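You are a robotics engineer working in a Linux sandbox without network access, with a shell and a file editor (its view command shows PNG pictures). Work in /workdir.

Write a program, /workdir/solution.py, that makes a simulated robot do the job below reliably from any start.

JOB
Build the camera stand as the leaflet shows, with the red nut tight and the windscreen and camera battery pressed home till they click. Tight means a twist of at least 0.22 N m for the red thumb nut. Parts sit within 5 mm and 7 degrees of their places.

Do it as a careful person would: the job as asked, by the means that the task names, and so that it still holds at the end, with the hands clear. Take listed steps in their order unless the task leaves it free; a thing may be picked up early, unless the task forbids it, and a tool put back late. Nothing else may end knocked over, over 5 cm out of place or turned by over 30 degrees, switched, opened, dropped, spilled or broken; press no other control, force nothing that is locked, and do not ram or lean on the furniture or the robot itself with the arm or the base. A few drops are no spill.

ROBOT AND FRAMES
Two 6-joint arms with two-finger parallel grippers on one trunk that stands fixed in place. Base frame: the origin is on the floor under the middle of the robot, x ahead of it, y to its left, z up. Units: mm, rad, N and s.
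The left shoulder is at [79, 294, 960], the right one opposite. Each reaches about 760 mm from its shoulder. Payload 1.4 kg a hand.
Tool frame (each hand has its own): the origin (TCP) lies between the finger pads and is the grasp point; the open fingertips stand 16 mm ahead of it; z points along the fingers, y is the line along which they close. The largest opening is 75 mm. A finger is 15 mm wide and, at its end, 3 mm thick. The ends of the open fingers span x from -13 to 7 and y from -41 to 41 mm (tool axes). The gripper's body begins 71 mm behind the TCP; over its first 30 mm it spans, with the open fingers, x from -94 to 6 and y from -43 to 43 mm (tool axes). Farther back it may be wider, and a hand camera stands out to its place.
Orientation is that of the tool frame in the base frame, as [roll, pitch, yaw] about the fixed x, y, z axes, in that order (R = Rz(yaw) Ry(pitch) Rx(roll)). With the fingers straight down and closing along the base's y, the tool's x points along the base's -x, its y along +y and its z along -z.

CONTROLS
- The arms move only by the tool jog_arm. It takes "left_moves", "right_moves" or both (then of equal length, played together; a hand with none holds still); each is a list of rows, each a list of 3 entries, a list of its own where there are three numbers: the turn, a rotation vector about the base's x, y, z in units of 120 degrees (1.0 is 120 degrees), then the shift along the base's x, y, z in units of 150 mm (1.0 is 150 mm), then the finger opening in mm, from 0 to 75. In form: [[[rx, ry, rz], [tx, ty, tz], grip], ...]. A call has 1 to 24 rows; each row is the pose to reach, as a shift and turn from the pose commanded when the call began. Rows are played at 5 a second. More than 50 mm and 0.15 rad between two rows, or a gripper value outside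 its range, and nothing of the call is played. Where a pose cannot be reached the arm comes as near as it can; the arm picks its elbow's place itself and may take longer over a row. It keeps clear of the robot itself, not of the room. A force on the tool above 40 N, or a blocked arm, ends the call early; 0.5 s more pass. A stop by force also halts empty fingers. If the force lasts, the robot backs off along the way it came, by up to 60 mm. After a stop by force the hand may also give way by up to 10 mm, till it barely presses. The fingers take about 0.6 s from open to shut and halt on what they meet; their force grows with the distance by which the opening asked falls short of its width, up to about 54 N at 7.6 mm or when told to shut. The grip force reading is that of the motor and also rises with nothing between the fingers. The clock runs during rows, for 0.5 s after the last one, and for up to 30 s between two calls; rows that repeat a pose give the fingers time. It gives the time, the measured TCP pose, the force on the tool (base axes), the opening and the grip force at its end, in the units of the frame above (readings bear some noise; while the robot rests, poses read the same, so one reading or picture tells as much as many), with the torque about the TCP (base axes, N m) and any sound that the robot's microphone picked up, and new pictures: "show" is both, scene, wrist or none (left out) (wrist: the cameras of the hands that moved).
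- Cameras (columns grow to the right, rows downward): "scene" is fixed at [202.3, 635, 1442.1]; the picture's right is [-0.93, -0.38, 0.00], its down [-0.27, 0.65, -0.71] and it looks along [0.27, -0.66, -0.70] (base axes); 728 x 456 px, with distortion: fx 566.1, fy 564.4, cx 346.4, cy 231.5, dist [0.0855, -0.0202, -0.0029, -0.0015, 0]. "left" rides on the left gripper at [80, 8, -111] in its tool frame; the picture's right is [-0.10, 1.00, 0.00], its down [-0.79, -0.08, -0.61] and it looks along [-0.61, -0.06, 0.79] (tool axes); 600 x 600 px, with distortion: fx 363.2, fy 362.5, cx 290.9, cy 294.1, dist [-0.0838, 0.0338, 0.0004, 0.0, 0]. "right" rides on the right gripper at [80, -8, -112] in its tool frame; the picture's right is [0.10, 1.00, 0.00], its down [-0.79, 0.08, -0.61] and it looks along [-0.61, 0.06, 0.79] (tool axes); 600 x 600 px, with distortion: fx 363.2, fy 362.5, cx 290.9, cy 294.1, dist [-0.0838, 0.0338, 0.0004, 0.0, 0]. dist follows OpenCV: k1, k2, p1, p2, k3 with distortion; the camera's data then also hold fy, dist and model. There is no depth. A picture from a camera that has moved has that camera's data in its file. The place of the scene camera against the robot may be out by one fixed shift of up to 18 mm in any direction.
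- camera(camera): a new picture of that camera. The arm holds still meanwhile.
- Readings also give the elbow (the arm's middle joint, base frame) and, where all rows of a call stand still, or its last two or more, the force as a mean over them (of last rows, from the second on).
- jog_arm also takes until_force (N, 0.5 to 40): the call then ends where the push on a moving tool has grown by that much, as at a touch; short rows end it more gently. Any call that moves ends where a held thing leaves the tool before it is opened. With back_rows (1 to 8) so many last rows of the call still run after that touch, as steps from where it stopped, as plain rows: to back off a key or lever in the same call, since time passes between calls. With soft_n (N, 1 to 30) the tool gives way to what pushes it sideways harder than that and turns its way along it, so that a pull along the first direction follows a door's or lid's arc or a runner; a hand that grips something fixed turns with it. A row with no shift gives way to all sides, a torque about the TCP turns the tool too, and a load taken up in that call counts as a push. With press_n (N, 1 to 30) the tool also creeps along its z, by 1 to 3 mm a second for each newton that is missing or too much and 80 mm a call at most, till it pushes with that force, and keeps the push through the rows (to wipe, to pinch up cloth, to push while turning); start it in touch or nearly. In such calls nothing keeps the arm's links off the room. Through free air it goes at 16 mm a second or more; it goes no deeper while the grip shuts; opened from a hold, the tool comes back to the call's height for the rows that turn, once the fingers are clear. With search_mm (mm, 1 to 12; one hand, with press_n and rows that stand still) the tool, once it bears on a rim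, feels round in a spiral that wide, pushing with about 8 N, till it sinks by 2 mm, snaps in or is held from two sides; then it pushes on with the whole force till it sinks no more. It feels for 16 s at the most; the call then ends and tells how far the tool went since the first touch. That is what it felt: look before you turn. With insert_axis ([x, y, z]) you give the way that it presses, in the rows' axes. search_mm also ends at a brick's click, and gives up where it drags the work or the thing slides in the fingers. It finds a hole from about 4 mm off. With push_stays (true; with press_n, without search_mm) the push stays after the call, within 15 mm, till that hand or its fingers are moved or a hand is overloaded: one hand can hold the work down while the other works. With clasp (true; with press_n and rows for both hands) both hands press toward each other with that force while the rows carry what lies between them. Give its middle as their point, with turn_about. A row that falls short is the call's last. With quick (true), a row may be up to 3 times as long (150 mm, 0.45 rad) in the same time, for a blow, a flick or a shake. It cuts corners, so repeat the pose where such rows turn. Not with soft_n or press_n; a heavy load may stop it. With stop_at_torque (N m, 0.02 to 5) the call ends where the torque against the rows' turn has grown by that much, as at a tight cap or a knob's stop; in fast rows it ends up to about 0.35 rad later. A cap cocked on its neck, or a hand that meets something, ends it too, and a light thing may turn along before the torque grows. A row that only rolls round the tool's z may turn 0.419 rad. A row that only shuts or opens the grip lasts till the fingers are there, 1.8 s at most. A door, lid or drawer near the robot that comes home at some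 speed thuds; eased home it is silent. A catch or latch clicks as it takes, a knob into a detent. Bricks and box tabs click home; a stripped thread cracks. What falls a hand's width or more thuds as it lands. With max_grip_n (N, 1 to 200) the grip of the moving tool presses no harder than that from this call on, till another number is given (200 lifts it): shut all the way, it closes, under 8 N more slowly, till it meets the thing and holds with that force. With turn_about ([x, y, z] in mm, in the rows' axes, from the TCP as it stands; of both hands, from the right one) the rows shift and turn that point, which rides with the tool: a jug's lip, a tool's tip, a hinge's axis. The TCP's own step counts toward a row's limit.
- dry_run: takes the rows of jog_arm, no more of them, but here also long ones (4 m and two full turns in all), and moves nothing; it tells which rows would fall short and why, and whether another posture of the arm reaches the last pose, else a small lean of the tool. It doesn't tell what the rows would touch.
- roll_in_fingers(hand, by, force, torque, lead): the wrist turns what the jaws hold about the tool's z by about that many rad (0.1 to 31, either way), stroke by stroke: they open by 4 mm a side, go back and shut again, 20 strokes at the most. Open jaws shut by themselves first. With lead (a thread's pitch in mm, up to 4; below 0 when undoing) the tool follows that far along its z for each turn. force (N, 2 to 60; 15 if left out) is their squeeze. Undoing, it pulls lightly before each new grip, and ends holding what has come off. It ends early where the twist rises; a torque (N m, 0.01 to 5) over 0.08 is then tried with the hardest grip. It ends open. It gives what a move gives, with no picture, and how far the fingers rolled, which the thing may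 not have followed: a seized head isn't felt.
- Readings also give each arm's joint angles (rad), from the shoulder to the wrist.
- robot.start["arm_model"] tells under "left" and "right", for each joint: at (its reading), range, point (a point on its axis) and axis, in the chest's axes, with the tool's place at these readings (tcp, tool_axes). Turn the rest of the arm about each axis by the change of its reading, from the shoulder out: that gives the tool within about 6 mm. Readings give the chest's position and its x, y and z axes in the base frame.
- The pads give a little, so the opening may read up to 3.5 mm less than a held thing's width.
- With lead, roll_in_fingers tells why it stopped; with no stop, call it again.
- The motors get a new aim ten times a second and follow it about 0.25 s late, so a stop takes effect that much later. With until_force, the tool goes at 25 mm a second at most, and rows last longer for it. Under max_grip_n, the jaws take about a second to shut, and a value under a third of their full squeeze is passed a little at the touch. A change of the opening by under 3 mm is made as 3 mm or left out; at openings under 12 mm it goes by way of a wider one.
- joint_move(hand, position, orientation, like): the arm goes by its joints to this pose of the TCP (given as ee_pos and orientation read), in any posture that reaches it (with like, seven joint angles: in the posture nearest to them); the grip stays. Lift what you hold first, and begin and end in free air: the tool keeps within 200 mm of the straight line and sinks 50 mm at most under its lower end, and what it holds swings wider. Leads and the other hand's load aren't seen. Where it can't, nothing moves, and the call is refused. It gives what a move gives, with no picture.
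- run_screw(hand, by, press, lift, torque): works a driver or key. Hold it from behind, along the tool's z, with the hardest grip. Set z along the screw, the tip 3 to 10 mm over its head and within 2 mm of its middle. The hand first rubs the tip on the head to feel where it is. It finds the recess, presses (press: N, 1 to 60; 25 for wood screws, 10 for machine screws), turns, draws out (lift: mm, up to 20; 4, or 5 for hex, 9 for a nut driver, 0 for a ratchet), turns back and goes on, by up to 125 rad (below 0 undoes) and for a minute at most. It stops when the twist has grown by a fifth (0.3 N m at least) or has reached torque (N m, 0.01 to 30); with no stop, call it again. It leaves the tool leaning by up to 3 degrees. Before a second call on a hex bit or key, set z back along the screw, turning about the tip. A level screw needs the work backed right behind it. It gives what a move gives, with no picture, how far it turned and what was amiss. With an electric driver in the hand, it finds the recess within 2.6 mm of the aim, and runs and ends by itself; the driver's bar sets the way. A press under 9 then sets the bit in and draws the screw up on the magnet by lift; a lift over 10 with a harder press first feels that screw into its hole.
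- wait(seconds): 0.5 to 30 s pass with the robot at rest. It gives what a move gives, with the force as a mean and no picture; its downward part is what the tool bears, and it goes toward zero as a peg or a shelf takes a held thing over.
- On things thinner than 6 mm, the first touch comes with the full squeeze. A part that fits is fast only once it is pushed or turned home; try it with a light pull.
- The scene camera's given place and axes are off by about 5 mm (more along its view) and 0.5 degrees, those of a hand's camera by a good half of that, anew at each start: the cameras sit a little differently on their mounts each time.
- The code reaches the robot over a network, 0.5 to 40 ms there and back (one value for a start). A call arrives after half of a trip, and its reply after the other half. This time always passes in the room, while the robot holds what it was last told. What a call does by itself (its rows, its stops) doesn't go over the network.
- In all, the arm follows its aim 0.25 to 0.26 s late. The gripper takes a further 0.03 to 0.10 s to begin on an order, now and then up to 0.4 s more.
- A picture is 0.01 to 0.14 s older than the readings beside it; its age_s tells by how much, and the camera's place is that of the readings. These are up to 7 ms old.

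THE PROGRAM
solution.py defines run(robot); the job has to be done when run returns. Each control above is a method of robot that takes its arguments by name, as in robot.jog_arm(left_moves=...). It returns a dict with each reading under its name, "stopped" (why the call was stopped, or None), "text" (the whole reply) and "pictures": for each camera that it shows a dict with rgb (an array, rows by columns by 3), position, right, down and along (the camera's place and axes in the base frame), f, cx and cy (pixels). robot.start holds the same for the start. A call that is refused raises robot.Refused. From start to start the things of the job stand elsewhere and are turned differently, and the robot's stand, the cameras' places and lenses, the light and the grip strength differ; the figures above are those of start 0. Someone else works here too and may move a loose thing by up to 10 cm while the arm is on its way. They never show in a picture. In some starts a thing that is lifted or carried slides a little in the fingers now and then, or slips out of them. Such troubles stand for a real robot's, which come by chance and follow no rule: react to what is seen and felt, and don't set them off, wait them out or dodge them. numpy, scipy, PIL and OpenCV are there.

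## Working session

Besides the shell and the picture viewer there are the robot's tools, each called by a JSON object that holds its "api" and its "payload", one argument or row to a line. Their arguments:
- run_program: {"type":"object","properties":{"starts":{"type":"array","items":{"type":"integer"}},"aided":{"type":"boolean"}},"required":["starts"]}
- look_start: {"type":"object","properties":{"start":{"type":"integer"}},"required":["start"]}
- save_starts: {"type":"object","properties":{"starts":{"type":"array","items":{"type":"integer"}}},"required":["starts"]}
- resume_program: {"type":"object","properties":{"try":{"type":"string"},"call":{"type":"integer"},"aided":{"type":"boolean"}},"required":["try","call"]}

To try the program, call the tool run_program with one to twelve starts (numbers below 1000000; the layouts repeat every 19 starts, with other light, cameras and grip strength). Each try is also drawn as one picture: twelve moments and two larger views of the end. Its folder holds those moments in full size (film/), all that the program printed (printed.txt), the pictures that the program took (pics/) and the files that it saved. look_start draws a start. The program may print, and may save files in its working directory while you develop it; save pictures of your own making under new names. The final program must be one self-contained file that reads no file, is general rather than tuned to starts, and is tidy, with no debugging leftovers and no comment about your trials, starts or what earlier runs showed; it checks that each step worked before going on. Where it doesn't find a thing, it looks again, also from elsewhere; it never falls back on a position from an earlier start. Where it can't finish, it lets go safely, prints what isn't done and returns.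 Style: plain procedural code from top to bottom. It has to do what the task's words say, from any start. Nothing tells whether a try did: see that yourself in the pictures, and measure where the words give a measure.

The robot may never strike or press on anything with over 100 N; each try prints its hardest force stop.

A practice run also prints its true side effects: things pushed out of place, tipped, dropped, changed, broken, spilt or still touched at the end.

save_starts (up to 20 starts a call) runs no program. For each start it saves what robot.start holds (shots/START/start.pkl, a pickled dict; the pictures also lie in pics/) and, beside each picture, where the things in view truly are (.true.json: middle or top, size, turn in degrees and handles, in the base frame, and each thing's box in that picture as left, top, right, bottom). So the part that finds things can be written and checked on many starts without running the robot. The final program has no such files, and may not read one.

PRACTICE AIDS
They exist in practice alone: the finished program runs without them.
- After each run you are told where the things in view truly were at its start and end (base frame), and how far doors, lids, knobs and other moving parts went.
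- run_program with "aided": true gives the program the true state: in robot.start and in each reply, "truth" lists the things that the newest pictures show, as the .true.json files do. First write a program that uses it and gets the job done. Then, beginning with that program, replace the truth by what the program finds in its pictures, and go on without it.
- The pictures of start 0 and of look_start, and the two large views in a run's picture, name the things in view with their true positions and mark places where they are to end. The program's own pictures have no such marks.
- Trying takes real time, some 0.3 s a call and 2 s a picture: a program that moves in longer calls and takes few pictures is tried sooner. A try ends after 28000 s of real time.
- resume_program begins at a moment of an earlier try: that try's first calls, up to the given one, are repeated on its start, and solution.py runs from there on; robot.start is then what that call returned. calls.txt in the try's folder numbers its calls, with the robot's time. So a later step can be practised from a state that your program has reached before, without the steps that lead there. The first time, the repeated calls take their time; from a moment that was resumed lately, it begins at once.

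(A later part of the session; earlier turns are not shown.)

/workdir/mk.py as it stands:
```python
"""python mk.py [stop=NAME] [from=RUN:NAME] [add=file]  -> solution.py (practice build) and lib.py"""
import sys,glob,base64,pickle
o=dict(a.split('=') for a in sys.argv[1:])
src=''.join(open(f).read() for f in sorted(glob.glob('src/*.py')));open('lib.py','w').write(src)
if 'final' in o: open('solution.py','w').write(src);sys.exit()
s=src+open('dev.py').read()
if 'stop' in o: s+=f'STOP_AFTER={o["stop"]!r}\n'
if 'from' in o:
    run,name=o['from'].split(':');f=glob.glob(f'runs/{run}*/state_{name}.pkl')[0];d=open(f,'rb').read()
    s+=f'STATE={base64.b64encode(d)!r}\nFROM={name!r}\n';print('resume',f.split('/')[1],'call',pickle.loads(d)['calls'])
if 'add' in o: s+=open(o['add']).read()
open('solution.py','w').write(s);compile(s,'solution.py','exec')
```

```bash
cd /workdir; grep -vE "lean|misfit|home_in" runs/036_start57/log.txt | cut -c1-190 | head -50; sed -n '/STATE battery /,$p' runs/035_start57/log.txt | grep -B5 -A1 -E "blocked" | grep -v TROUBLE | cut -c1-260 | head -20
```

```text
[428 0s] o127 l kit0.89 (-0.2 -0.4 -0.1|-0.0 -0.0 -0.0) r kit0.51 (-0.3 0.3 -0.2|-0.0 0.0 0.1) arm 0.84/683 (-0.1 -0.0 -0.0|0.1 0.0 -0.1) camera 0.61/426 (0.1 0.0 -0.1|-0.1 -0.6 0.2)
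[428 0s] make_sure camera [389, 302, 285, 144] [] calls 0 changed False
[428 0s] STATE camera 428
[432 1119s] hunt camera
[435 1126s]   look_at v128 left [-20.5   1.1 187.9] kit 0.83
[435 1126s]   adopt camera [-20.4   2.6 188.1] up [-0.  0.  1.] 0.92 0.12 337 [235]
[437 1130s]   look_at v129 left [-18.9   2.7 192.7] kit 0.86
[437 1130s]   adopt camera [-20.2   2.3 187.6] up [-0.  0.  1.] 0.93 0.13 580 [388]
[437 1130s] make_sure camera [388] [] calls 0 changed False
[437 1130s] take camera left w40.0 slant[0. 0. 0.]0 p[-20.4   9.  202.5] tilt60 az-90 grasp [-6.7  0.  43.8] [ 0.9  0.  -0.5]
[440 1142s] o130 l kit0.80 (1.1 1.6 0.4|-0.1 -0.0 0.2) camera 0.99/176 (-0.2 -0.4 0.3|-0.5 -0.0 0.0)
[446 1150s] o131 l kit0.77 (0.4 0.8 -0.4|0.1 0.1 0.1) camera 0.92/223 (0.0 -0.1 0.1|0.5 0.6 0.4)
[446 1150s] put_in camera p[-29.6   1.  202.2] tilt62 az3
[450 1161s] o133 l kit0.83 (-0.4 0.0 -0.4|-0.0 0.1 -0.1) r kit0.85 (-0.0 -1.3 0.3|0.0 0.1 -0.2) arm 0.84/992 (0.1 0.1 -0.0|-0.0 0.0 -0.0) camera 0.89/429 (0.0 0.1 -0.0|-0.2 -0.0 -0.2)
[454 1166s] o135 l kit1.00 (-0.2 -0.1 -0.1|-0.1 0.0 -0.0) r kit0.85 (0.2 -1.3 0.2|-0.0 0.0 -0.1) arm 0.82/864 (0.0 0.1 -0.0|-0.0 -0.0 -0.1) camera 0.86/429 (-0.1 -0.0 0.0|0.0 -0.4 0.0)
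[457 1173s] sink 3 reached 0.6 (1.0 -0.7 0.5|-0.0 -0.4 0.0) F [-1.   0.3  3.4]
[459 1173s] o137 l kit0.99 (-0.1 -0.2 0.2|0.1 -0.1 -0.1) r kit0.85 (0.2 -0.8 0.2|-0.0 0.0 -0.1) arm 0.93/493 (0.1 -0.1 -0.0|-0.0 -0.0 -0.1) camera 0.89/300 (0.1 -0.0 -0.1|0.1 0.1 -0.0)
[459 1173s] let_go F [-1.   0.3  3.4] slack (0.5 -0.4 0.0|-0.3 -0.2 -0.1)
[463 1177s] o139 l kit0.93 (0.6 1.1 -0.4|0.1 -0.0 0.2) r kit0.84 (0.2 -0.9 0.2|0.0 0.0 -0.1) arm 0.89/585 (-0.1 0.0 0.1|-0.1 -0.1 -0.0) camera 0.86/414 (-0.2 0.2 -0.1|0.0 0.2 0.1)
[463 1177s] make_sure camera [370, 296, 261, 205] [] calls 0 changed False
[463 1177s] DONE camera offset 0.5 mm 0.2 deg
[463 1177s] STATE battery 463
[463 1177s] make_sure battery [206, 153, 114] [] calls 0 changed False
[464 1184s] take battery right w25.0 slant[0. 0. 0.]0 p[  69.6 -341.2   16.4] tilt8 az-45 grasp [-16.7   0.   27. ] [1. 0. 0.]
[466 1187s] o140 r kit0.78 (0.7 3.9 2.1|-0.1 -0.3 0.3) battery 0.88/92 (-0.0 0.1 0.3|2.0 0.7 0.3)
[471 1194s] o141 r kit0.86 (0.0 -1.3 -0.6|-0.1 0.0 -0.3) battery 0.97/86 (-0.1 -0.2 0.2|-0.7 0.0 0.0)
[471 1194s] set_down [-121.8  -14.3    5.5]
[474 1205s] o142 r kit0.85 (-0.2 -0.5 0.1|-0.1 0.1 0.0) battery 0.95/86 (-0.0 -0.0 0.1|-0.3 -0.0 -0.1)
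[476 1208s] let_go F [-1.4 -0.7  1.6] slack (0.2 -0.3 -0.6|-0.1 0.1 -0.4)
[478 1211s] make_sure battery [] [] calls 0 changed False
[478 1211s] take battery right w25.0 slant[0. 0. 0.]0 p[-121.6  -14.6   20.5] tilt30 az120 grasp [-15.    0.   33.3] [ 0.9  0.  -0.5]
[481 1226s] o143 r kit0.88 (0.7 -0.4 0.3|-0.0 -0.1 -0.0) battery 1.00/78 (0.3 -0.6 1.4|-2.4 -2.0 -0.2)
[486 1232s] o144 r kit0.92 (-0.7 -0.3 -0.5|-0.1 0.2 0.0) battery 1.00/60 (-0.7 -0.1 -1.1|0.1 3.0 -0.1)
[486 1232s] put_in battery p[-37.2   2.3 231.8] tilt61 az-1
[491 1246s] o146 r kit0.00 (-1.8 1.5 0.3|0.0 0.1 0.3) l kit0.82 (1.1 1.2 -0.1|-0.1 0.1 0.2) camera 0.86/563 (-0.2 -0.1 -0.0|0.0 0.2 -0.1) battery 0.99/126 (-1.8 0.1 1.5|0.3 1.7 0.4)
[496 1254s] o148 r kit1.00 (-0.7 0.9 0.3|0.1 -0.0 0.1) l kit0.81 (0.5 0.7 0.0|-0.0 0.0 0.1) camera 0.88/508 (-0.0 -0.0 0.0|-0.0 -0.1 -0.1) battery 0.90/127 (-0.7 -0.0 1.2|-0.0 0.3 0.3)
[499 1258s] o150 r kit1.00 (-1.1 1.1 0.1|0.1 -0.0 0.1) l kit0.81 (0.4 0.6 0.0|-0.0 0.1 0.1) camera 0.86/513 (-0.0 -0.1 -0.0|-0.0 -0.0 -0.1) battery 0.71/129 (-0.4 -0.2 1.7|-0.5 -0.4 0.2)
[513 1281s]    > jog_arm right {} F [0.4, -1.3, 9.5] T [0.07, -0.25, 0.03] w 24.2 54.0 | ['heard: snap']
[514 1284s] sink 15 reached -8.8 (-2.0 -0.3 -3.4|0.4 0.0 0.6) F [2.2 1.5 1.6]
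[514 1284s] let_go F [2.2 1.5 1.6] slack (-2.0 -1.0 -5.1|-0.8 1.2 0.4)
[518 1287s] o152 r kit0.84 (-0.0 -0.2 -0.2|-0.1 -0.1 -0.1) l kit0.81 (0.1 0.3 -0.1|0.0 0.1 -0.0) camera 0.87/442 (-0.2 -0.2 0.0|-0.2 0.2 -0.0) battery 0.91/110 (-0.1 0.2 -0.3|0.1 0.3 -0.0)
[518 1287s] DONE battery offset 2.4 mm 2.5 deg
[520 1297s] STATE end 520
[520 1297s] END real 133 s
[465 1191s]   lean 20 tip [-30.4   2.4 198.1] F [-4.7 -0.7 20.2]
[466 1193s]   lean 22 tip [-31.3   2.8 197. ] F [-4.  -2.3 23.1]
[467 1195s]   lean 24 tip [-31.9   2.8 196.6] F [-3.8 -1.9 24.5]
[468 1197s]   lean 26 tip [-31.8   2.7 195.8] F [-2.1  1.6 26.8]
[469 1199s]   lean 28 tip [-32.7   2.3 195.1] F [-1.3  1.4 27.3]
[470 1201s]    > jog_arm right {} F [-1.3, -1.5, 3.1] T [0.05, -0.12, -0.07] w 24.2 54.0 | ['stops so far: 1', 'stopped in row 7 (right hand): the arm was blocked; the commanded pose is now the measured one']
[470 1201s] STATE battery1 470
--
[530 1313s]   lean 24 tip [-13.    1.9 194.1] F [ 0.4 -0.2 24.6]
[531 1315s]    > jog_arm right {} F [4.1, 2.0, 25.4] T [0.03, -0.1, 0.02] w 24.2 53.8 | ['stops so far: 1']
[531 1315s]   lean 26 tip [-13.5   2.1 192.6] F [ 4.2  2.9 26.3]
[532 1317s]    > jog_arm right {} F [4.2, 2.4, 28.7] T [0.03, -0.07, 0.07] w 24.2 53.9 | ['stops so far: 1']
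[532 1317s]   lean 28 tip [-13.7   2.1 191.6] F [ 4.2  2.3 28.1]
[533 1318s]    > jog_arm right {} F [-0.5, -1.4, 3.7] T [0.04, -0.07, -0.04] w 24.2 54.1 | ['stops so far: 2', 'stopped in row 6 (right hand): the arm was blocked; the commanded pose is now the measured one']
[533 1318s] STATE battery2 533
```

```bash
cd /workdir && cp -r src tmp/src_036 && python mk.py && wc -l src/*.py solution.py
```

```text
   230 src/a_geometry.py
   198 src/b_models.py
    58 src/c_arm.py
   152 src/d_vision.py
   105 src/e_hands.py
   226 src/f_motion.py
   163 src/g_looking.py
   305 src/h_finding.py
   250 src/i_grasps.py
   208 src/j_handling.py
   261 src/k_fitting.py
   128 src/z_run.py
  2426 solution.py
  4710 total
```

{"api": "run_program", "payload": {
  "starts": [62,63,64,65,66,67,68,69,70,71,72,73]
}}

```text
start 62: the program ran to its end; ended at 948 s after 411 calls; force stops 0; side effects: none; picture: runs/037_start62/film.png
truly, at the start (base frame, mm): silver post middle [603.0, 125.0, 839.0], turned -90.0 degrees; blue camera arm middle [553.0, 254.0, 755.0], turned 141.0 degrees; black camera middle [441.0, -211.0, 775.0], turned -26.0 degrees; small lamp middle [603.0, -230.0, 797.0], turned -90.0 degrees; white diffuser middle [528.0, -305.0, 770.0], turned -90.0 degrees; silver microphone middle [618.0, -320.0, 789.0], turned -90.0 degrees; red thumb nut middle [373.0, -107.0, 756.0], turned -105.0 degrees; yellow camera battery middle [464.0, -341.0, 751.0], turned 153.0 degrees; orange windscreen middle [354.0, -227.0, 759.0], turned -57.0 degrees; stand plate middle [498.0, -50.0, 767.0], turned -90.0 degrees; grey kit board middle [508.0, -50.0, 755.0], turned -90.0 degrees
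truly, at the end (base frame, mm): silver post middle [559.0, -50.0, 847.0], turned -90.0 degrees; blue camera arm middle [513.0, -50.0, 923.0], turned -91.0 degrees; black camera middle [477.0, -50.0, 933.0], turned -91.0 degrees; small lamp middle [559.0, 26.0, 805.0], turned -91.0 degrees; white diffuser middle [553.0, 26.0, 845.0], turned -91.0 degrees; silver microphone middle [560.0, -126.0, 797.0], turned -45.0 degrees; red thumb nut middle [557.0, -50.0, 939.0], turned 165.0 degrees; yellow camera battery middle [477.0, -50.0, 959.0], turned 89.0 degrees; orange windscreen middle [560.0, -126.0, 836.0], turned 180.0 degrees
[74] the diffuser does not sit in its place
[81] the diffuser does not sit in its place
The camera stand is built.

start 63: the program ran to its end; ended at 911 s after 376 calls; force stops 0; side effects: none; picture: runs/037_start63/film.png
truly, at the start (base frame, mm): silver post middle [553.0, 275.0, 839.0], turned -90.0 degrees; blue camera arm middle [408.0, 429.0, 754.0], turned -172.0 degrees; black camera middle [291.0, 38.0, 774.0], turned -161.0 degrees; small lamp middle [594.0, 152.0, 757.0], turned -13.0 degrees; white diffuser middle [478.0, -155.0, 770.0], turned -90.0 degrees; silver microphone middle [568.0, -170.0, 789.0], turned -90.0 degrees; red thumb nut middle [300.0, 191.0, 756.0], turned -31.0 degrees; yellow camera battery middle [369.0, -220.0, 749.0], turned 46.0 degrees; orange windscreen middle [299.0, 104.0, 759.0], turned 86.0 degrees; stand plate middle [448.0, 100.0, 767.0], turned -90.0 degrees; grey kit board middle [458.0, 100.0, 755.0], turned -90.0 degrees; stand leaflet middle [738.0, 100.0, 873.0], turned -90.0 degrees
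truly, at the end (base frame, mm): silver post middle [509.0, 100.0, 847.0], turned -90.0 degrees; blue camera arm middle [463.0, 100.0, 923.0], turned -90.0 degrees; black camera middle [427.0, 101.0, 933.0], turned -90.0 degrees; small lamp middle [509.0, 176.0, 805.0], turned -89.0 degrees; white diffuser middle [503.0, 176.0, 845.0], turned -90.0 degrees; silver microphone middle [510.0, 24.0, 797.0], turned -88.0 degrees; red thumb nut middle [507.0, 100.0, 939.0], turned -40.0 degrees; yellow camera battery middle [427.0, 101.0, 959.0], turned 90.0 degrees; orange windscreen middle [510.0, 24.0, 836.0], turned 37.0 degrees
The camera stand is built.

start 64: the program ran to its end; ended at 916 s after 383 calls; force stops 0; side effects: none; picture: runs/037_start64/film.png
truly, at the start (base frame, mm): silver post middle [553.0, 275.0, 839.0], turned -90.0 degrees; blue camera arm middle [421.0, 281.0, 755.0], turned -123.0 degrees; black camera middle [318.0, 63.0, 774.0], turned -115.0 degrees; small lamp middle [581.0, -29.0, 757.0], turned 49.0 degrees; white diffuser middle [478.0, -155.0, 770.0], turned -90.0 degrees; silver microphone middle [568.0, -170.0, 789.0], turned -90.0 degrees; red thumb nut middle [289.0, 131.0, 756.0], turned -81.0 degrees; yellow camera battery middle [420.0, -141.0, 751.0], turned 24.0 degrees; orange windscreen middle [323.0, -2.0, 759.0], turned 106.0 degrees; stand plate middle [448.0, 100.0, 767.0], turned -90.0 degrees; grey kit board middle [458.0, 100.0, 755.0], turned -90.0 degrees; stand leaflet middle [745.0, 88.0, 873.0], turned -90.0 degrees
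truly, at the end (base frame, mm): silver post middle [509.0, 100.0, 847.0], turned -90.0 degrees; blue camera arm middle [463.0, 100.0, 923.0], turned -90.0 degrees; black camera middle [427.0, 100.0, 933.0], turned -91.0 degrees; small lamp middle [509.0, 176.0, 805.0], turned -90.0 degrees; white diffuser middle [503.0, 177.0, 845.0], turned -90.0 degrees; silver microphone middle [510.0, 24.0, 797.0], turned -87.0 degrees; red thumb nut middle [507.0, 100.0, 939.0], turned -81.0 degrees; yellow camera battery middle [427.0, 100.0, 959.0], turned 88.0 degrees; orange windscreen middle [510.0, 24.0, 836.0], turned 136.0 degrees; stand plate middle [448.0, 100.0, 767.0], turned -90.0 degrees
The camera stand is built.

start 65: the program ran to its end; ended at 953 s after 396 calls; force stops 0; side effects: none; picture: runs/037_start65/film.png
truly, at the start (base frame, mm): silver post middle [603.0, 325.0, 839.0], turned -90.0 degrees; blue camera arm middle [598.0, 416.0, 755.0], turned 115.0 degrees; black camera middle [459.0, -27.0, 774.0], turned -115.0 degrees; small lamp middle [694.0, 71.0, 773.0], turned -180.0 degrees; white diffuser middle [528.0, -105.0, 770.0], turned -90.0 degrees; silver microphone middle [618.0, -120.0, 789.0], turned -90.0 degrees; red thumb nut middle [370.0, -3.0, 756.0], turned 158.0 degrees; yellow camera battery middle [379.0, -154.0, 751.0], turned 95.0 degrees; orange windscreen middle [350.0, 61.0, 759.0], turned -171.0 degrees; stand plate middle [498.0, 150.0, 767.0], turned -90.0 degrees; grey kit board middle [508.0, 150.0, 755.0], turned -90.0 degrees
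truly, at the end (base frame, mm): silver post middle [559.0, 150.0, 847.0], turned -90.0 degrees; blue camera arm middle [513.0, 151.0, 923.0], turned -90.0 degrees; black camera middle [477.0, 151.0, 933.0], turned -90.0 degrees; small lamp middle [559.0, 226.0, 805.0], turned -89.0 degrees; white diffuser middle [553.0, 226.0, 845.0], turned -89.0 degrees; silver microphone middle [560.0, 74.0, 797.0], turned -89.0 degrees; red thumb nut middle [557.0, 151.0, 939.0], turned 122.0 degrees; yellow camera battery middle [477.0, 151.0, 959.0], turned -91.0 degrees; orange windscreen middle [560.0, 74.0, 836.0], turned 119.0 degrees; stand plate middle [498.0, 150.0, 767.0], turned -90.0 degrees; grey kit board middle [508.0, 150.0, 755.0], turned -90.0 degrees
The camera stand is built.

start 66: the program ran to its end; ended at 1178 s after 443 calls; force stops 0; side effects: none; picture: runs/037_start66/film.png
truly, at the start (base frame, mm): silver post middle [553.0, 325.0, 839.0], turned -90.0 degrees; blue camera arm middle [458.0, 424.0, 755.0], turned -87.0 degrees; black camera middle [308.0, -7.0, 774.0], turned -172.0 degrees; small lamp middle [591.0, 236.0, 757.0], turned 168.0 degrees; white diffuser middle [478.0, -105.0, 770.0], turned -90.0 degrees; silver microphone middle [568.0, -120.0, 789.0], turned -90.0 degrees; red thumb nut middle [278.0, 290.0, 751.0], turned -15.0 degrees; yellow camera battery middle [616.0, -120.0, 751.0], turned -18.0 degrees; orange windscreen middle [410.0, 292.0, 759.0], turned 68.0 degrees; stand plate middle [448.0, 150.0, 767.0], turned -90.0 degrees; grey kit board middle [458.0, 150.0, 755.0], turned -90.0 degrees
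truly, at the end (base frame, mm): silver post middle [509.0, 150.0, 847.0], turned -90.0 degrees; blue camera arm middle [463.0, 151.0, 923.0], turned -90.0 degrees; black camera middle [427.0, 151.0, 933.0], turned -90.0 degrees; small lamp middle [509.0, 226.0, 805.0], turned -91.0 degrees; white diffuser middle [503.0, 226.0, 845.0], turned -91.0 degrees; yellow camera battery middle [427.0, 151.0, 959.0], turned 91.0 degrees; orange windscreen middle [510.0, 74.0, 836.0], turned 120.0 degrees; stand plate middle [448.0, 150.0, 767.0], turned -90.0 degrees; grey kit board middle [458.0, 150.0, 755.0], turned -90.0 degrees
[35] the left hand did not get hold of the lamp
The camera stand is built.

start 67: the program ran to its end; ended at 960 s after 400 calls; force stops 0; side effects: none; picture: runs/037_start67/film.png
truly, at the start (base frame, mm): silver post middle [603.0, 175.0, 839.0], turned -90.0 degrees; blue camera arm middle [545.0, 308.0, 755.0], turned 39.0 degrees; black camera middle [355.0, 22.0, 774.0], turned -31.0 degrees; small lamp middle [629.0, -94.0, 757.0], turned -28.0 degrees; white diffuser middle [528.0, -255.0, 770.0], turned -90.0 degrees; silver microphone middle [618.0, -270.0, 789.0], turned -90.0 degrees; red thumb nut middle [455.0, 154.0, 756.0], turned -32.0 degrees; yellow camera battery middle [557.0, -272.0, 751.0], turned -179.0 degrees; orange windscreen middle [343.0, -166.0, 759.0], turned 153.0 degrees; stand plate middle [498.0, 0.0, 767.0], turned -90.0 degrees; grey kit board middle [508.0, 0.0, 755.0], turned -90.0 degrees
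truly, at the end (base frame, mm): silver post middle [559.0, 0.0, 847.0], turned -90.0 degrees; blue camera arm middle [513.0, 0.0, 923.0], turned -91.0 degrees; black camera middle [477.0, 0.0, 933.0], turned -91.0 degrees; small lamp middle [559.0, 76.0, 805.0], turned -90.0 degrees; white diffuser middle [553.0, 76.0, 845.0], turned -90.0 degrees; silver microphone middle [560.0, -76.0, 797.0], turned -90.0 degrees; red thumb nut middle [557.0, -1.0, 939.0], turned -27.0 degrees; yellow camera battery middle [477.0, 0.0, 959.0], turned 90.0 degrees; orange windscreen middle [560.0, -76.0, 836.0], turned 165.0 degrees
The camera stand is built.

start 68: the program ran to its end; ended at 1062 s after 447 calls; force stops 0; side effects: none; picture: runs/037_start68/film.png
truly, at the start (base frame, mm): silver post middle [553.0, 225.0, 839.0], turned -90.0 degrees; blue camera arm middle [560.0, 320.0, 755.0], turned 32.0 degrees; black camera middle [358.0, -115.0, 776.0], turned -90.0 degrees; small lamp middle [596.0, -117.0, 757.0], turned 179.0 degrees; white diffuser middle [478.0, -205.0, 770.0], turned -90.0 degrees; silver microphone middle [568.0, -220.0, 789.0], turned -90.0 degrees; red thumb nut middle [497.0, 200.0, 756.0], turned 76.0 degrees; yellow camera battery middle [429.0, -294.0, 746.0], turned -158.0 degrees; orange windscreen middle [276.0, 48.0, 757.0], turned -135.0 degrees
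truly, at the end (base frame, mm): silver post middle [509.0, 50.0, 847.0], turned -90.0 degrees; blue camera arm middle [463.0, 50.0, 923.0], turned -90.0 degrees; black camera middle [428.0, 50.0, 933.0], turned -90.0 degrees; small lamp middle [510.0, 126.0, 805.0], turned -90.0 degrees; white diffuser middle [503.0, 126.0, 845.0], turned -90.0 degrees; silver microphone middle [510.0, -26.0, 797.0], turned -48.0 degrees; red thumb nut middle [507.0, 50.0, 939.0], turned 59.0 degrees; yellow camera battery middle [428.0, 50.0, 960.0], turned -90.0 degrees; orange windscreen middle [510.0, -26.0, 836.0], turned 149.0 degrees
The camera stand is built.

start 69: the program ran to its end; ended at 996 s after 400 calls; force stops 0; side effects: none; picture: runs/037_start69/film.png
truly, at the start (base frame, mm): silver post middle [503.0, 225.0, 839.0], turned -90.0 degrees; blue camera arm middle [398.0, 335.0, 755.0], turned 9.0 degrees; black camera middle [246.0, -10.0, 774.0], turned -141.0 degrees; small lamp middle [508.0, -55.0, 776.0], turned -30.0 degrees; white diffuser middle [428.0, -205.0, 770.0], turned -90.0 degrees; silver microphone middle [518.0, -220.0, 789.0], turned -90.0 degrees; red thumb nut middle [279.0, 202.0, 756.0], turned 75.0 degrees; yellow camera battery middle [263.0, -133.0, 751.0], turned -70.0 degrees; orange windscreen middle [226.0, -71.0, 757.0], turned -137.0 degrees; stand plate middle [398.0, 50.0, 767.0], turned -90.0 degrees; grey kit board middle [408.0, 50.0, 755.0], turned -90.0 degrees; stand leaflet middle [698.0, 11.0, 873.0], turned -88.0 degrees
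truly, at the end (base frame, mm): silver post middle [459.0, 50.0, 847.0], turned -90.0 degrees; blue camera arm middle [413.0, 49.0, 923.0], turned -90.0 degrees; black camera middle [377.0, 49.0, 933.0], turned -90.0 degrees; small lamp middle [460.0, 126.0, 805.0], turned -91.0 degrees; white diffuser middle [454.0, 126.0, 845.0], turned -91.0 degrees; silver microphone middle [460.0, -26.0, 797.0], turned -69.0 degrees; red thumb nut middle [457.0, 50.0, 939.0], turned 47.0 degrees; yellow camera battery middle [377.0, 49.0, 959.0], turned -90.0 degrees; orange windscreen middle [460.0, -26.0, 836.0], turned 150.0 degrees
The camera stand is built.

start 70: the program ran to its end; ended at 885 s after 386 calls; force stops 0; side effects: none; picture: runs/037_start70/film.png
truly, at the start (base frame, mm): silver post middle [603.0, 125.0, 839.0], turned -90.0 degrees; blue camera arm middle [464.0, 147.0, 755.0], turned -103.0 degrees; black camera middle [354.0, -7.0, 774.0], turned -121.0 degrees; small lamp middle [567.0, -206.0, 756.0], turned -175.0 degrees; white diffuser middle [528.0, -305.0, 770.0], turned -90.0 degrees; silver microphone middle [618.0, -320.0, 789.0], turned -90.0 degrees; red thumb nut middle [330.0, -142.0, 754.0], turned 84.0 degrees; yellow camera battery middle [448.0, -375.0, 748.0], turned 73.0 degrees; orange windscreen middle [468.0, -191.0, 759.0], turned -13.0 degrees; stand plate middle [498.0, -50.0, 767.0], turned -90.0 degrees; grey kit board middle [508.0, -50.0, 755.0], turned -90.0 degrees
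truly, at the end (base frame, mm): silver post middle [559.0, -51.0, 847.0], turned -90.0 degrees; blue camera arm middle [513.0, -50.0, 923.0], turned -91.0 degrees; black camera middle [477.0, -50.0, 933.0], turned -91.0 degrees; small lamp middle [559.0, 26.0, 805.0], turned -90.0 degrees; white diffuser middle [553.0, 25.0, 845.0], turned -90.0 degrees; silver microphone middle [560.0, -126.0, 797.0], turned -90.0 degrees; red thumb nut middle [557.0, -51.0, 939.0], turned -16.0 degrees; yellow camera battery middle [477.0, -51.0, 959.0], turned 88.0 degrees; orange windscreen middle [560.0, -126.0, 836.0], turned 171.0 degrees
[228] the nut is not where it was
The camera stand is built.

start 71: the program ran to its end; ended at 983 s after 423 calls; force stops 0; side effects: none; picture: runs/037_start71/film.png
truly, at the start (base frame, mm): silver post middle [603.0, 275.0, 839.0], turned -90.0 degrees; blue camera arm middle [523.0, 285.0, 755.0], turned -179.0 degrees; black camera middle [364.0, 96.0, 774.0], turned -60.0 degrees; small lamp middle [564.0, -78.0, 757.0], turned -155.0 degrees; white diffuser middle [528.0, -155.0, 770.0], turned -90.0 degrees; silver microphone middle [618.0, -170.0, 789.0], turned -90.0 degrees; red thumb nut middle [345.0, 242.0, 756.0], turned 16.0 degrees; yellow camera battery middle [419.0, -192.0, 751.0], turned 81.0 degrees; orange windscreen middle [368.0, 170.0, 759.0], turned 129.0 degrees; stand plate middle [498.0, 100.0, 767.0], turned -90.0 degrees; grey kit board middle [508.0, 100.0, 755.0], turned -90.0 degrees
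truly, at the end (base frame, mm): silver post middle [559.0, 100.0, 847.0], turned -90.0 degrees; blue camera arm middle [513.0, 100.0, 923.0], turned -90.0 degrees; black camera middle [477.0, 100.0, 933.0], turned -91.0 degrees; small lamp middle [559.0, 176.0, 805.0], turned -89.0 degrees; white diffuser middle [553.0, 175.0, 845.0], turned -89.0 degrees; silver microphone middle [560.0, 24.0, 797.0], turned -90.0 degrees; red thumb nut middle [557.0, 100.0, 939.0], turned 34.0 degrees; yellow camera battery middle [477.0, 100.0, 959.0], turned 89.0 degrees; orange windscreen middle [560.0, 24.0, 836.0], turned 44.0 degrees
[316] the camera is not where it was
[332] the camera slipped out of the right hand
The camera stand is built.

start 72: the program ran to its end; ended at 954 s after 406 calls; force stops 0; side effects: none; picture: runs/037_start72/film.png
truly, at the start (base frame, mm): silver post middle [553.0, 225.0, 839.0], turned -90.0 degrees; blue camera arm middle [547.0, 338.0, 755.0], turned -91.0 degrees; black camera middle [358.0, -115.0, 776.0], turned -90.0 degrees; small lamp middle [589.0, -63.0, 757.0], turned -123.0 degrees; white diffuser middle [478.0, -205.0, 770.0], turned -90.0 degrees; silver microphone middle [568.0, -220.0, 789.0], turned -90.0 degrees; red thumb nut middle [453.0, 203.0, 756.0], turned 37.0 degrees; yellow camera battery middle [358.0, -306.0, 746.0], turned -145.0 degrees; orange windscreen middle [303.0, -38.0, 759.0], turned -49.0 degrees; stand plate middle [448.0, 50.0, 767.0], turned -90.0 degrees; grey kit board middle [458.0, 50.0, 755.0], turned -90.0 degrees
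truly, at the end (base frame, mm): silver post middle [509.0, 50.0, 847.0], turned -90.0 degrees; blue camera arm middle [462.0, 50.0, 923.0], turned -90.0 degrees; black camera middle [427.0, 50.0, 933.0], turned -91.0 degrees; small lamp middle [509.0, 126.0, 805.0], turned -91.0 degrees; white diffuser middle [502.0, 126.0, 845.0], turned -92.0 degrees; silver microphone middle [510.0, -26.0, 797.0], turned -45.0 degrees; red thumb nut middle [507.0, 50.0, 939.0], turned 6.0 degrees; yellow camera battery middle [426.0, 50.0, 959.0], turned -91.0 degrees; orange windscreen middle [510.0, -26.0, 836.0], turned 59.0 degrees
The camera stand is built.

start 73: the program ran to its end; ended at 978 s after 407 calls; force stops 0; side effects: none; picture: runs/037_start73/film.png
truly, at the start (base frame, mm): silver post middle [553.0, 175.0, 839.0], turned -90.0 degrees; blue camera arm middle [547.0, 283.0, 755.0], turned 97.0 degrees; black camera middle [292.0, 21.0, 774.0], turned -178.0 degrees; small lamp middle [581.0, -177.0, 757.0], turned -176.0 degrees; white diffuser middle [478.0, -255.0, 770.0], turned -90.0 degrees; silver microphone middle [568.0, -270.0, 789.0], turned -90.0 degrees; red thumb nut middle [417.0, 138.0, 756.0], turned -88.0 degrees; yellow camera battery middle [426.0, -234.0, 751.0], turned -35.0 degrees; orange windscreen middle [401.0, -142.0, 759.0], turned -19.0 degrees; stand plate middle [448.0, 0.0, 767.0], turned -90.0 degrees; grey kit board middle [458.0, 0.0, 755.0], turned -90.0 degrees
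truly, at the end (base frame, mm): silver post middle [509.0, -1.0, 847.0], turned -90.0 degrees; blue camera arm middle [463.0, -1.0, 923.0], turned -91.0 degrees; black camera middle [427.0, 0.0, 933.0], turned -91.0 degrees; small lamp middle [509.0, 76.0, 805.0], turned -91.0 degrees; white diffuser middle [503.0, 76.0, 845.0], turned -91.0 degrees; silver microphone middle [510.0, -76.0, 797.0], turned -90.0 degrees; red thumb nut middle [507.0, -1.0, 939.0], turned -104.0 degrees; yellow camera battery middle [427.0, -1.0, 959.0], turned -91.0 degrees; orange windscreen middle [510.0, -76.0, 836.0], turned -176.0 degrees
[350] the battery is not where it was
The camera stand is built.
```

```bash
cd /workdir && ./lg 037_start62 | sed -n 1,120p | cut -c1-200
```

```text
== 037_start62
[42 106s] DONE lamp offset 0.6 mm 0.5 deg
[74 163s] TROUBLE mount:2402 mount:2259 Trouble('the diffuser does not sit in its place')
[76 166s] hunt diffuser
[81 178s] TROUBLE mount:2402 mount:2259 Trouble('the diffuser does not sit in its place')
[83 182s] hunt diffuser
[88 195s] DONE diffuser offset 1.1 mm 1.3 deg
[116 244s] DONE microphone offset 1.9 mm 0.7 deg
[147 312s] press_home windscreen
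[159 345s]    > jog_arm right {} F [2.0, 1.2, 16.3] T [-0.02, 0.09, -0.04] w 0.0 34.8 | ['heard: snap']
[162 349s] DONE windscreen offset 1.1 mm 0.7 deg
[209 427s] DONE post offset 0.7 mm 0.3 deg
[219 451s] set_down [-100.  215.    0.]
[259 521s] DONE arm offset 2.1 mm 3.8 deg
[345 827s] DONE nut offset 2.3 mm 1.0 deg
[374 872s] DONE camera offset 0.3 mm 0.2 deg
[403 931s]    > jog_arm right {} F [0.5, 0.9, 11.7] T [0.0, -0.04, -0.02] w 24.5 51.2 | ['heard: snap']
[408 937s] DONE battery offset 1.4 mm 1.7 deg
[411 948s] END real 1061 s
```

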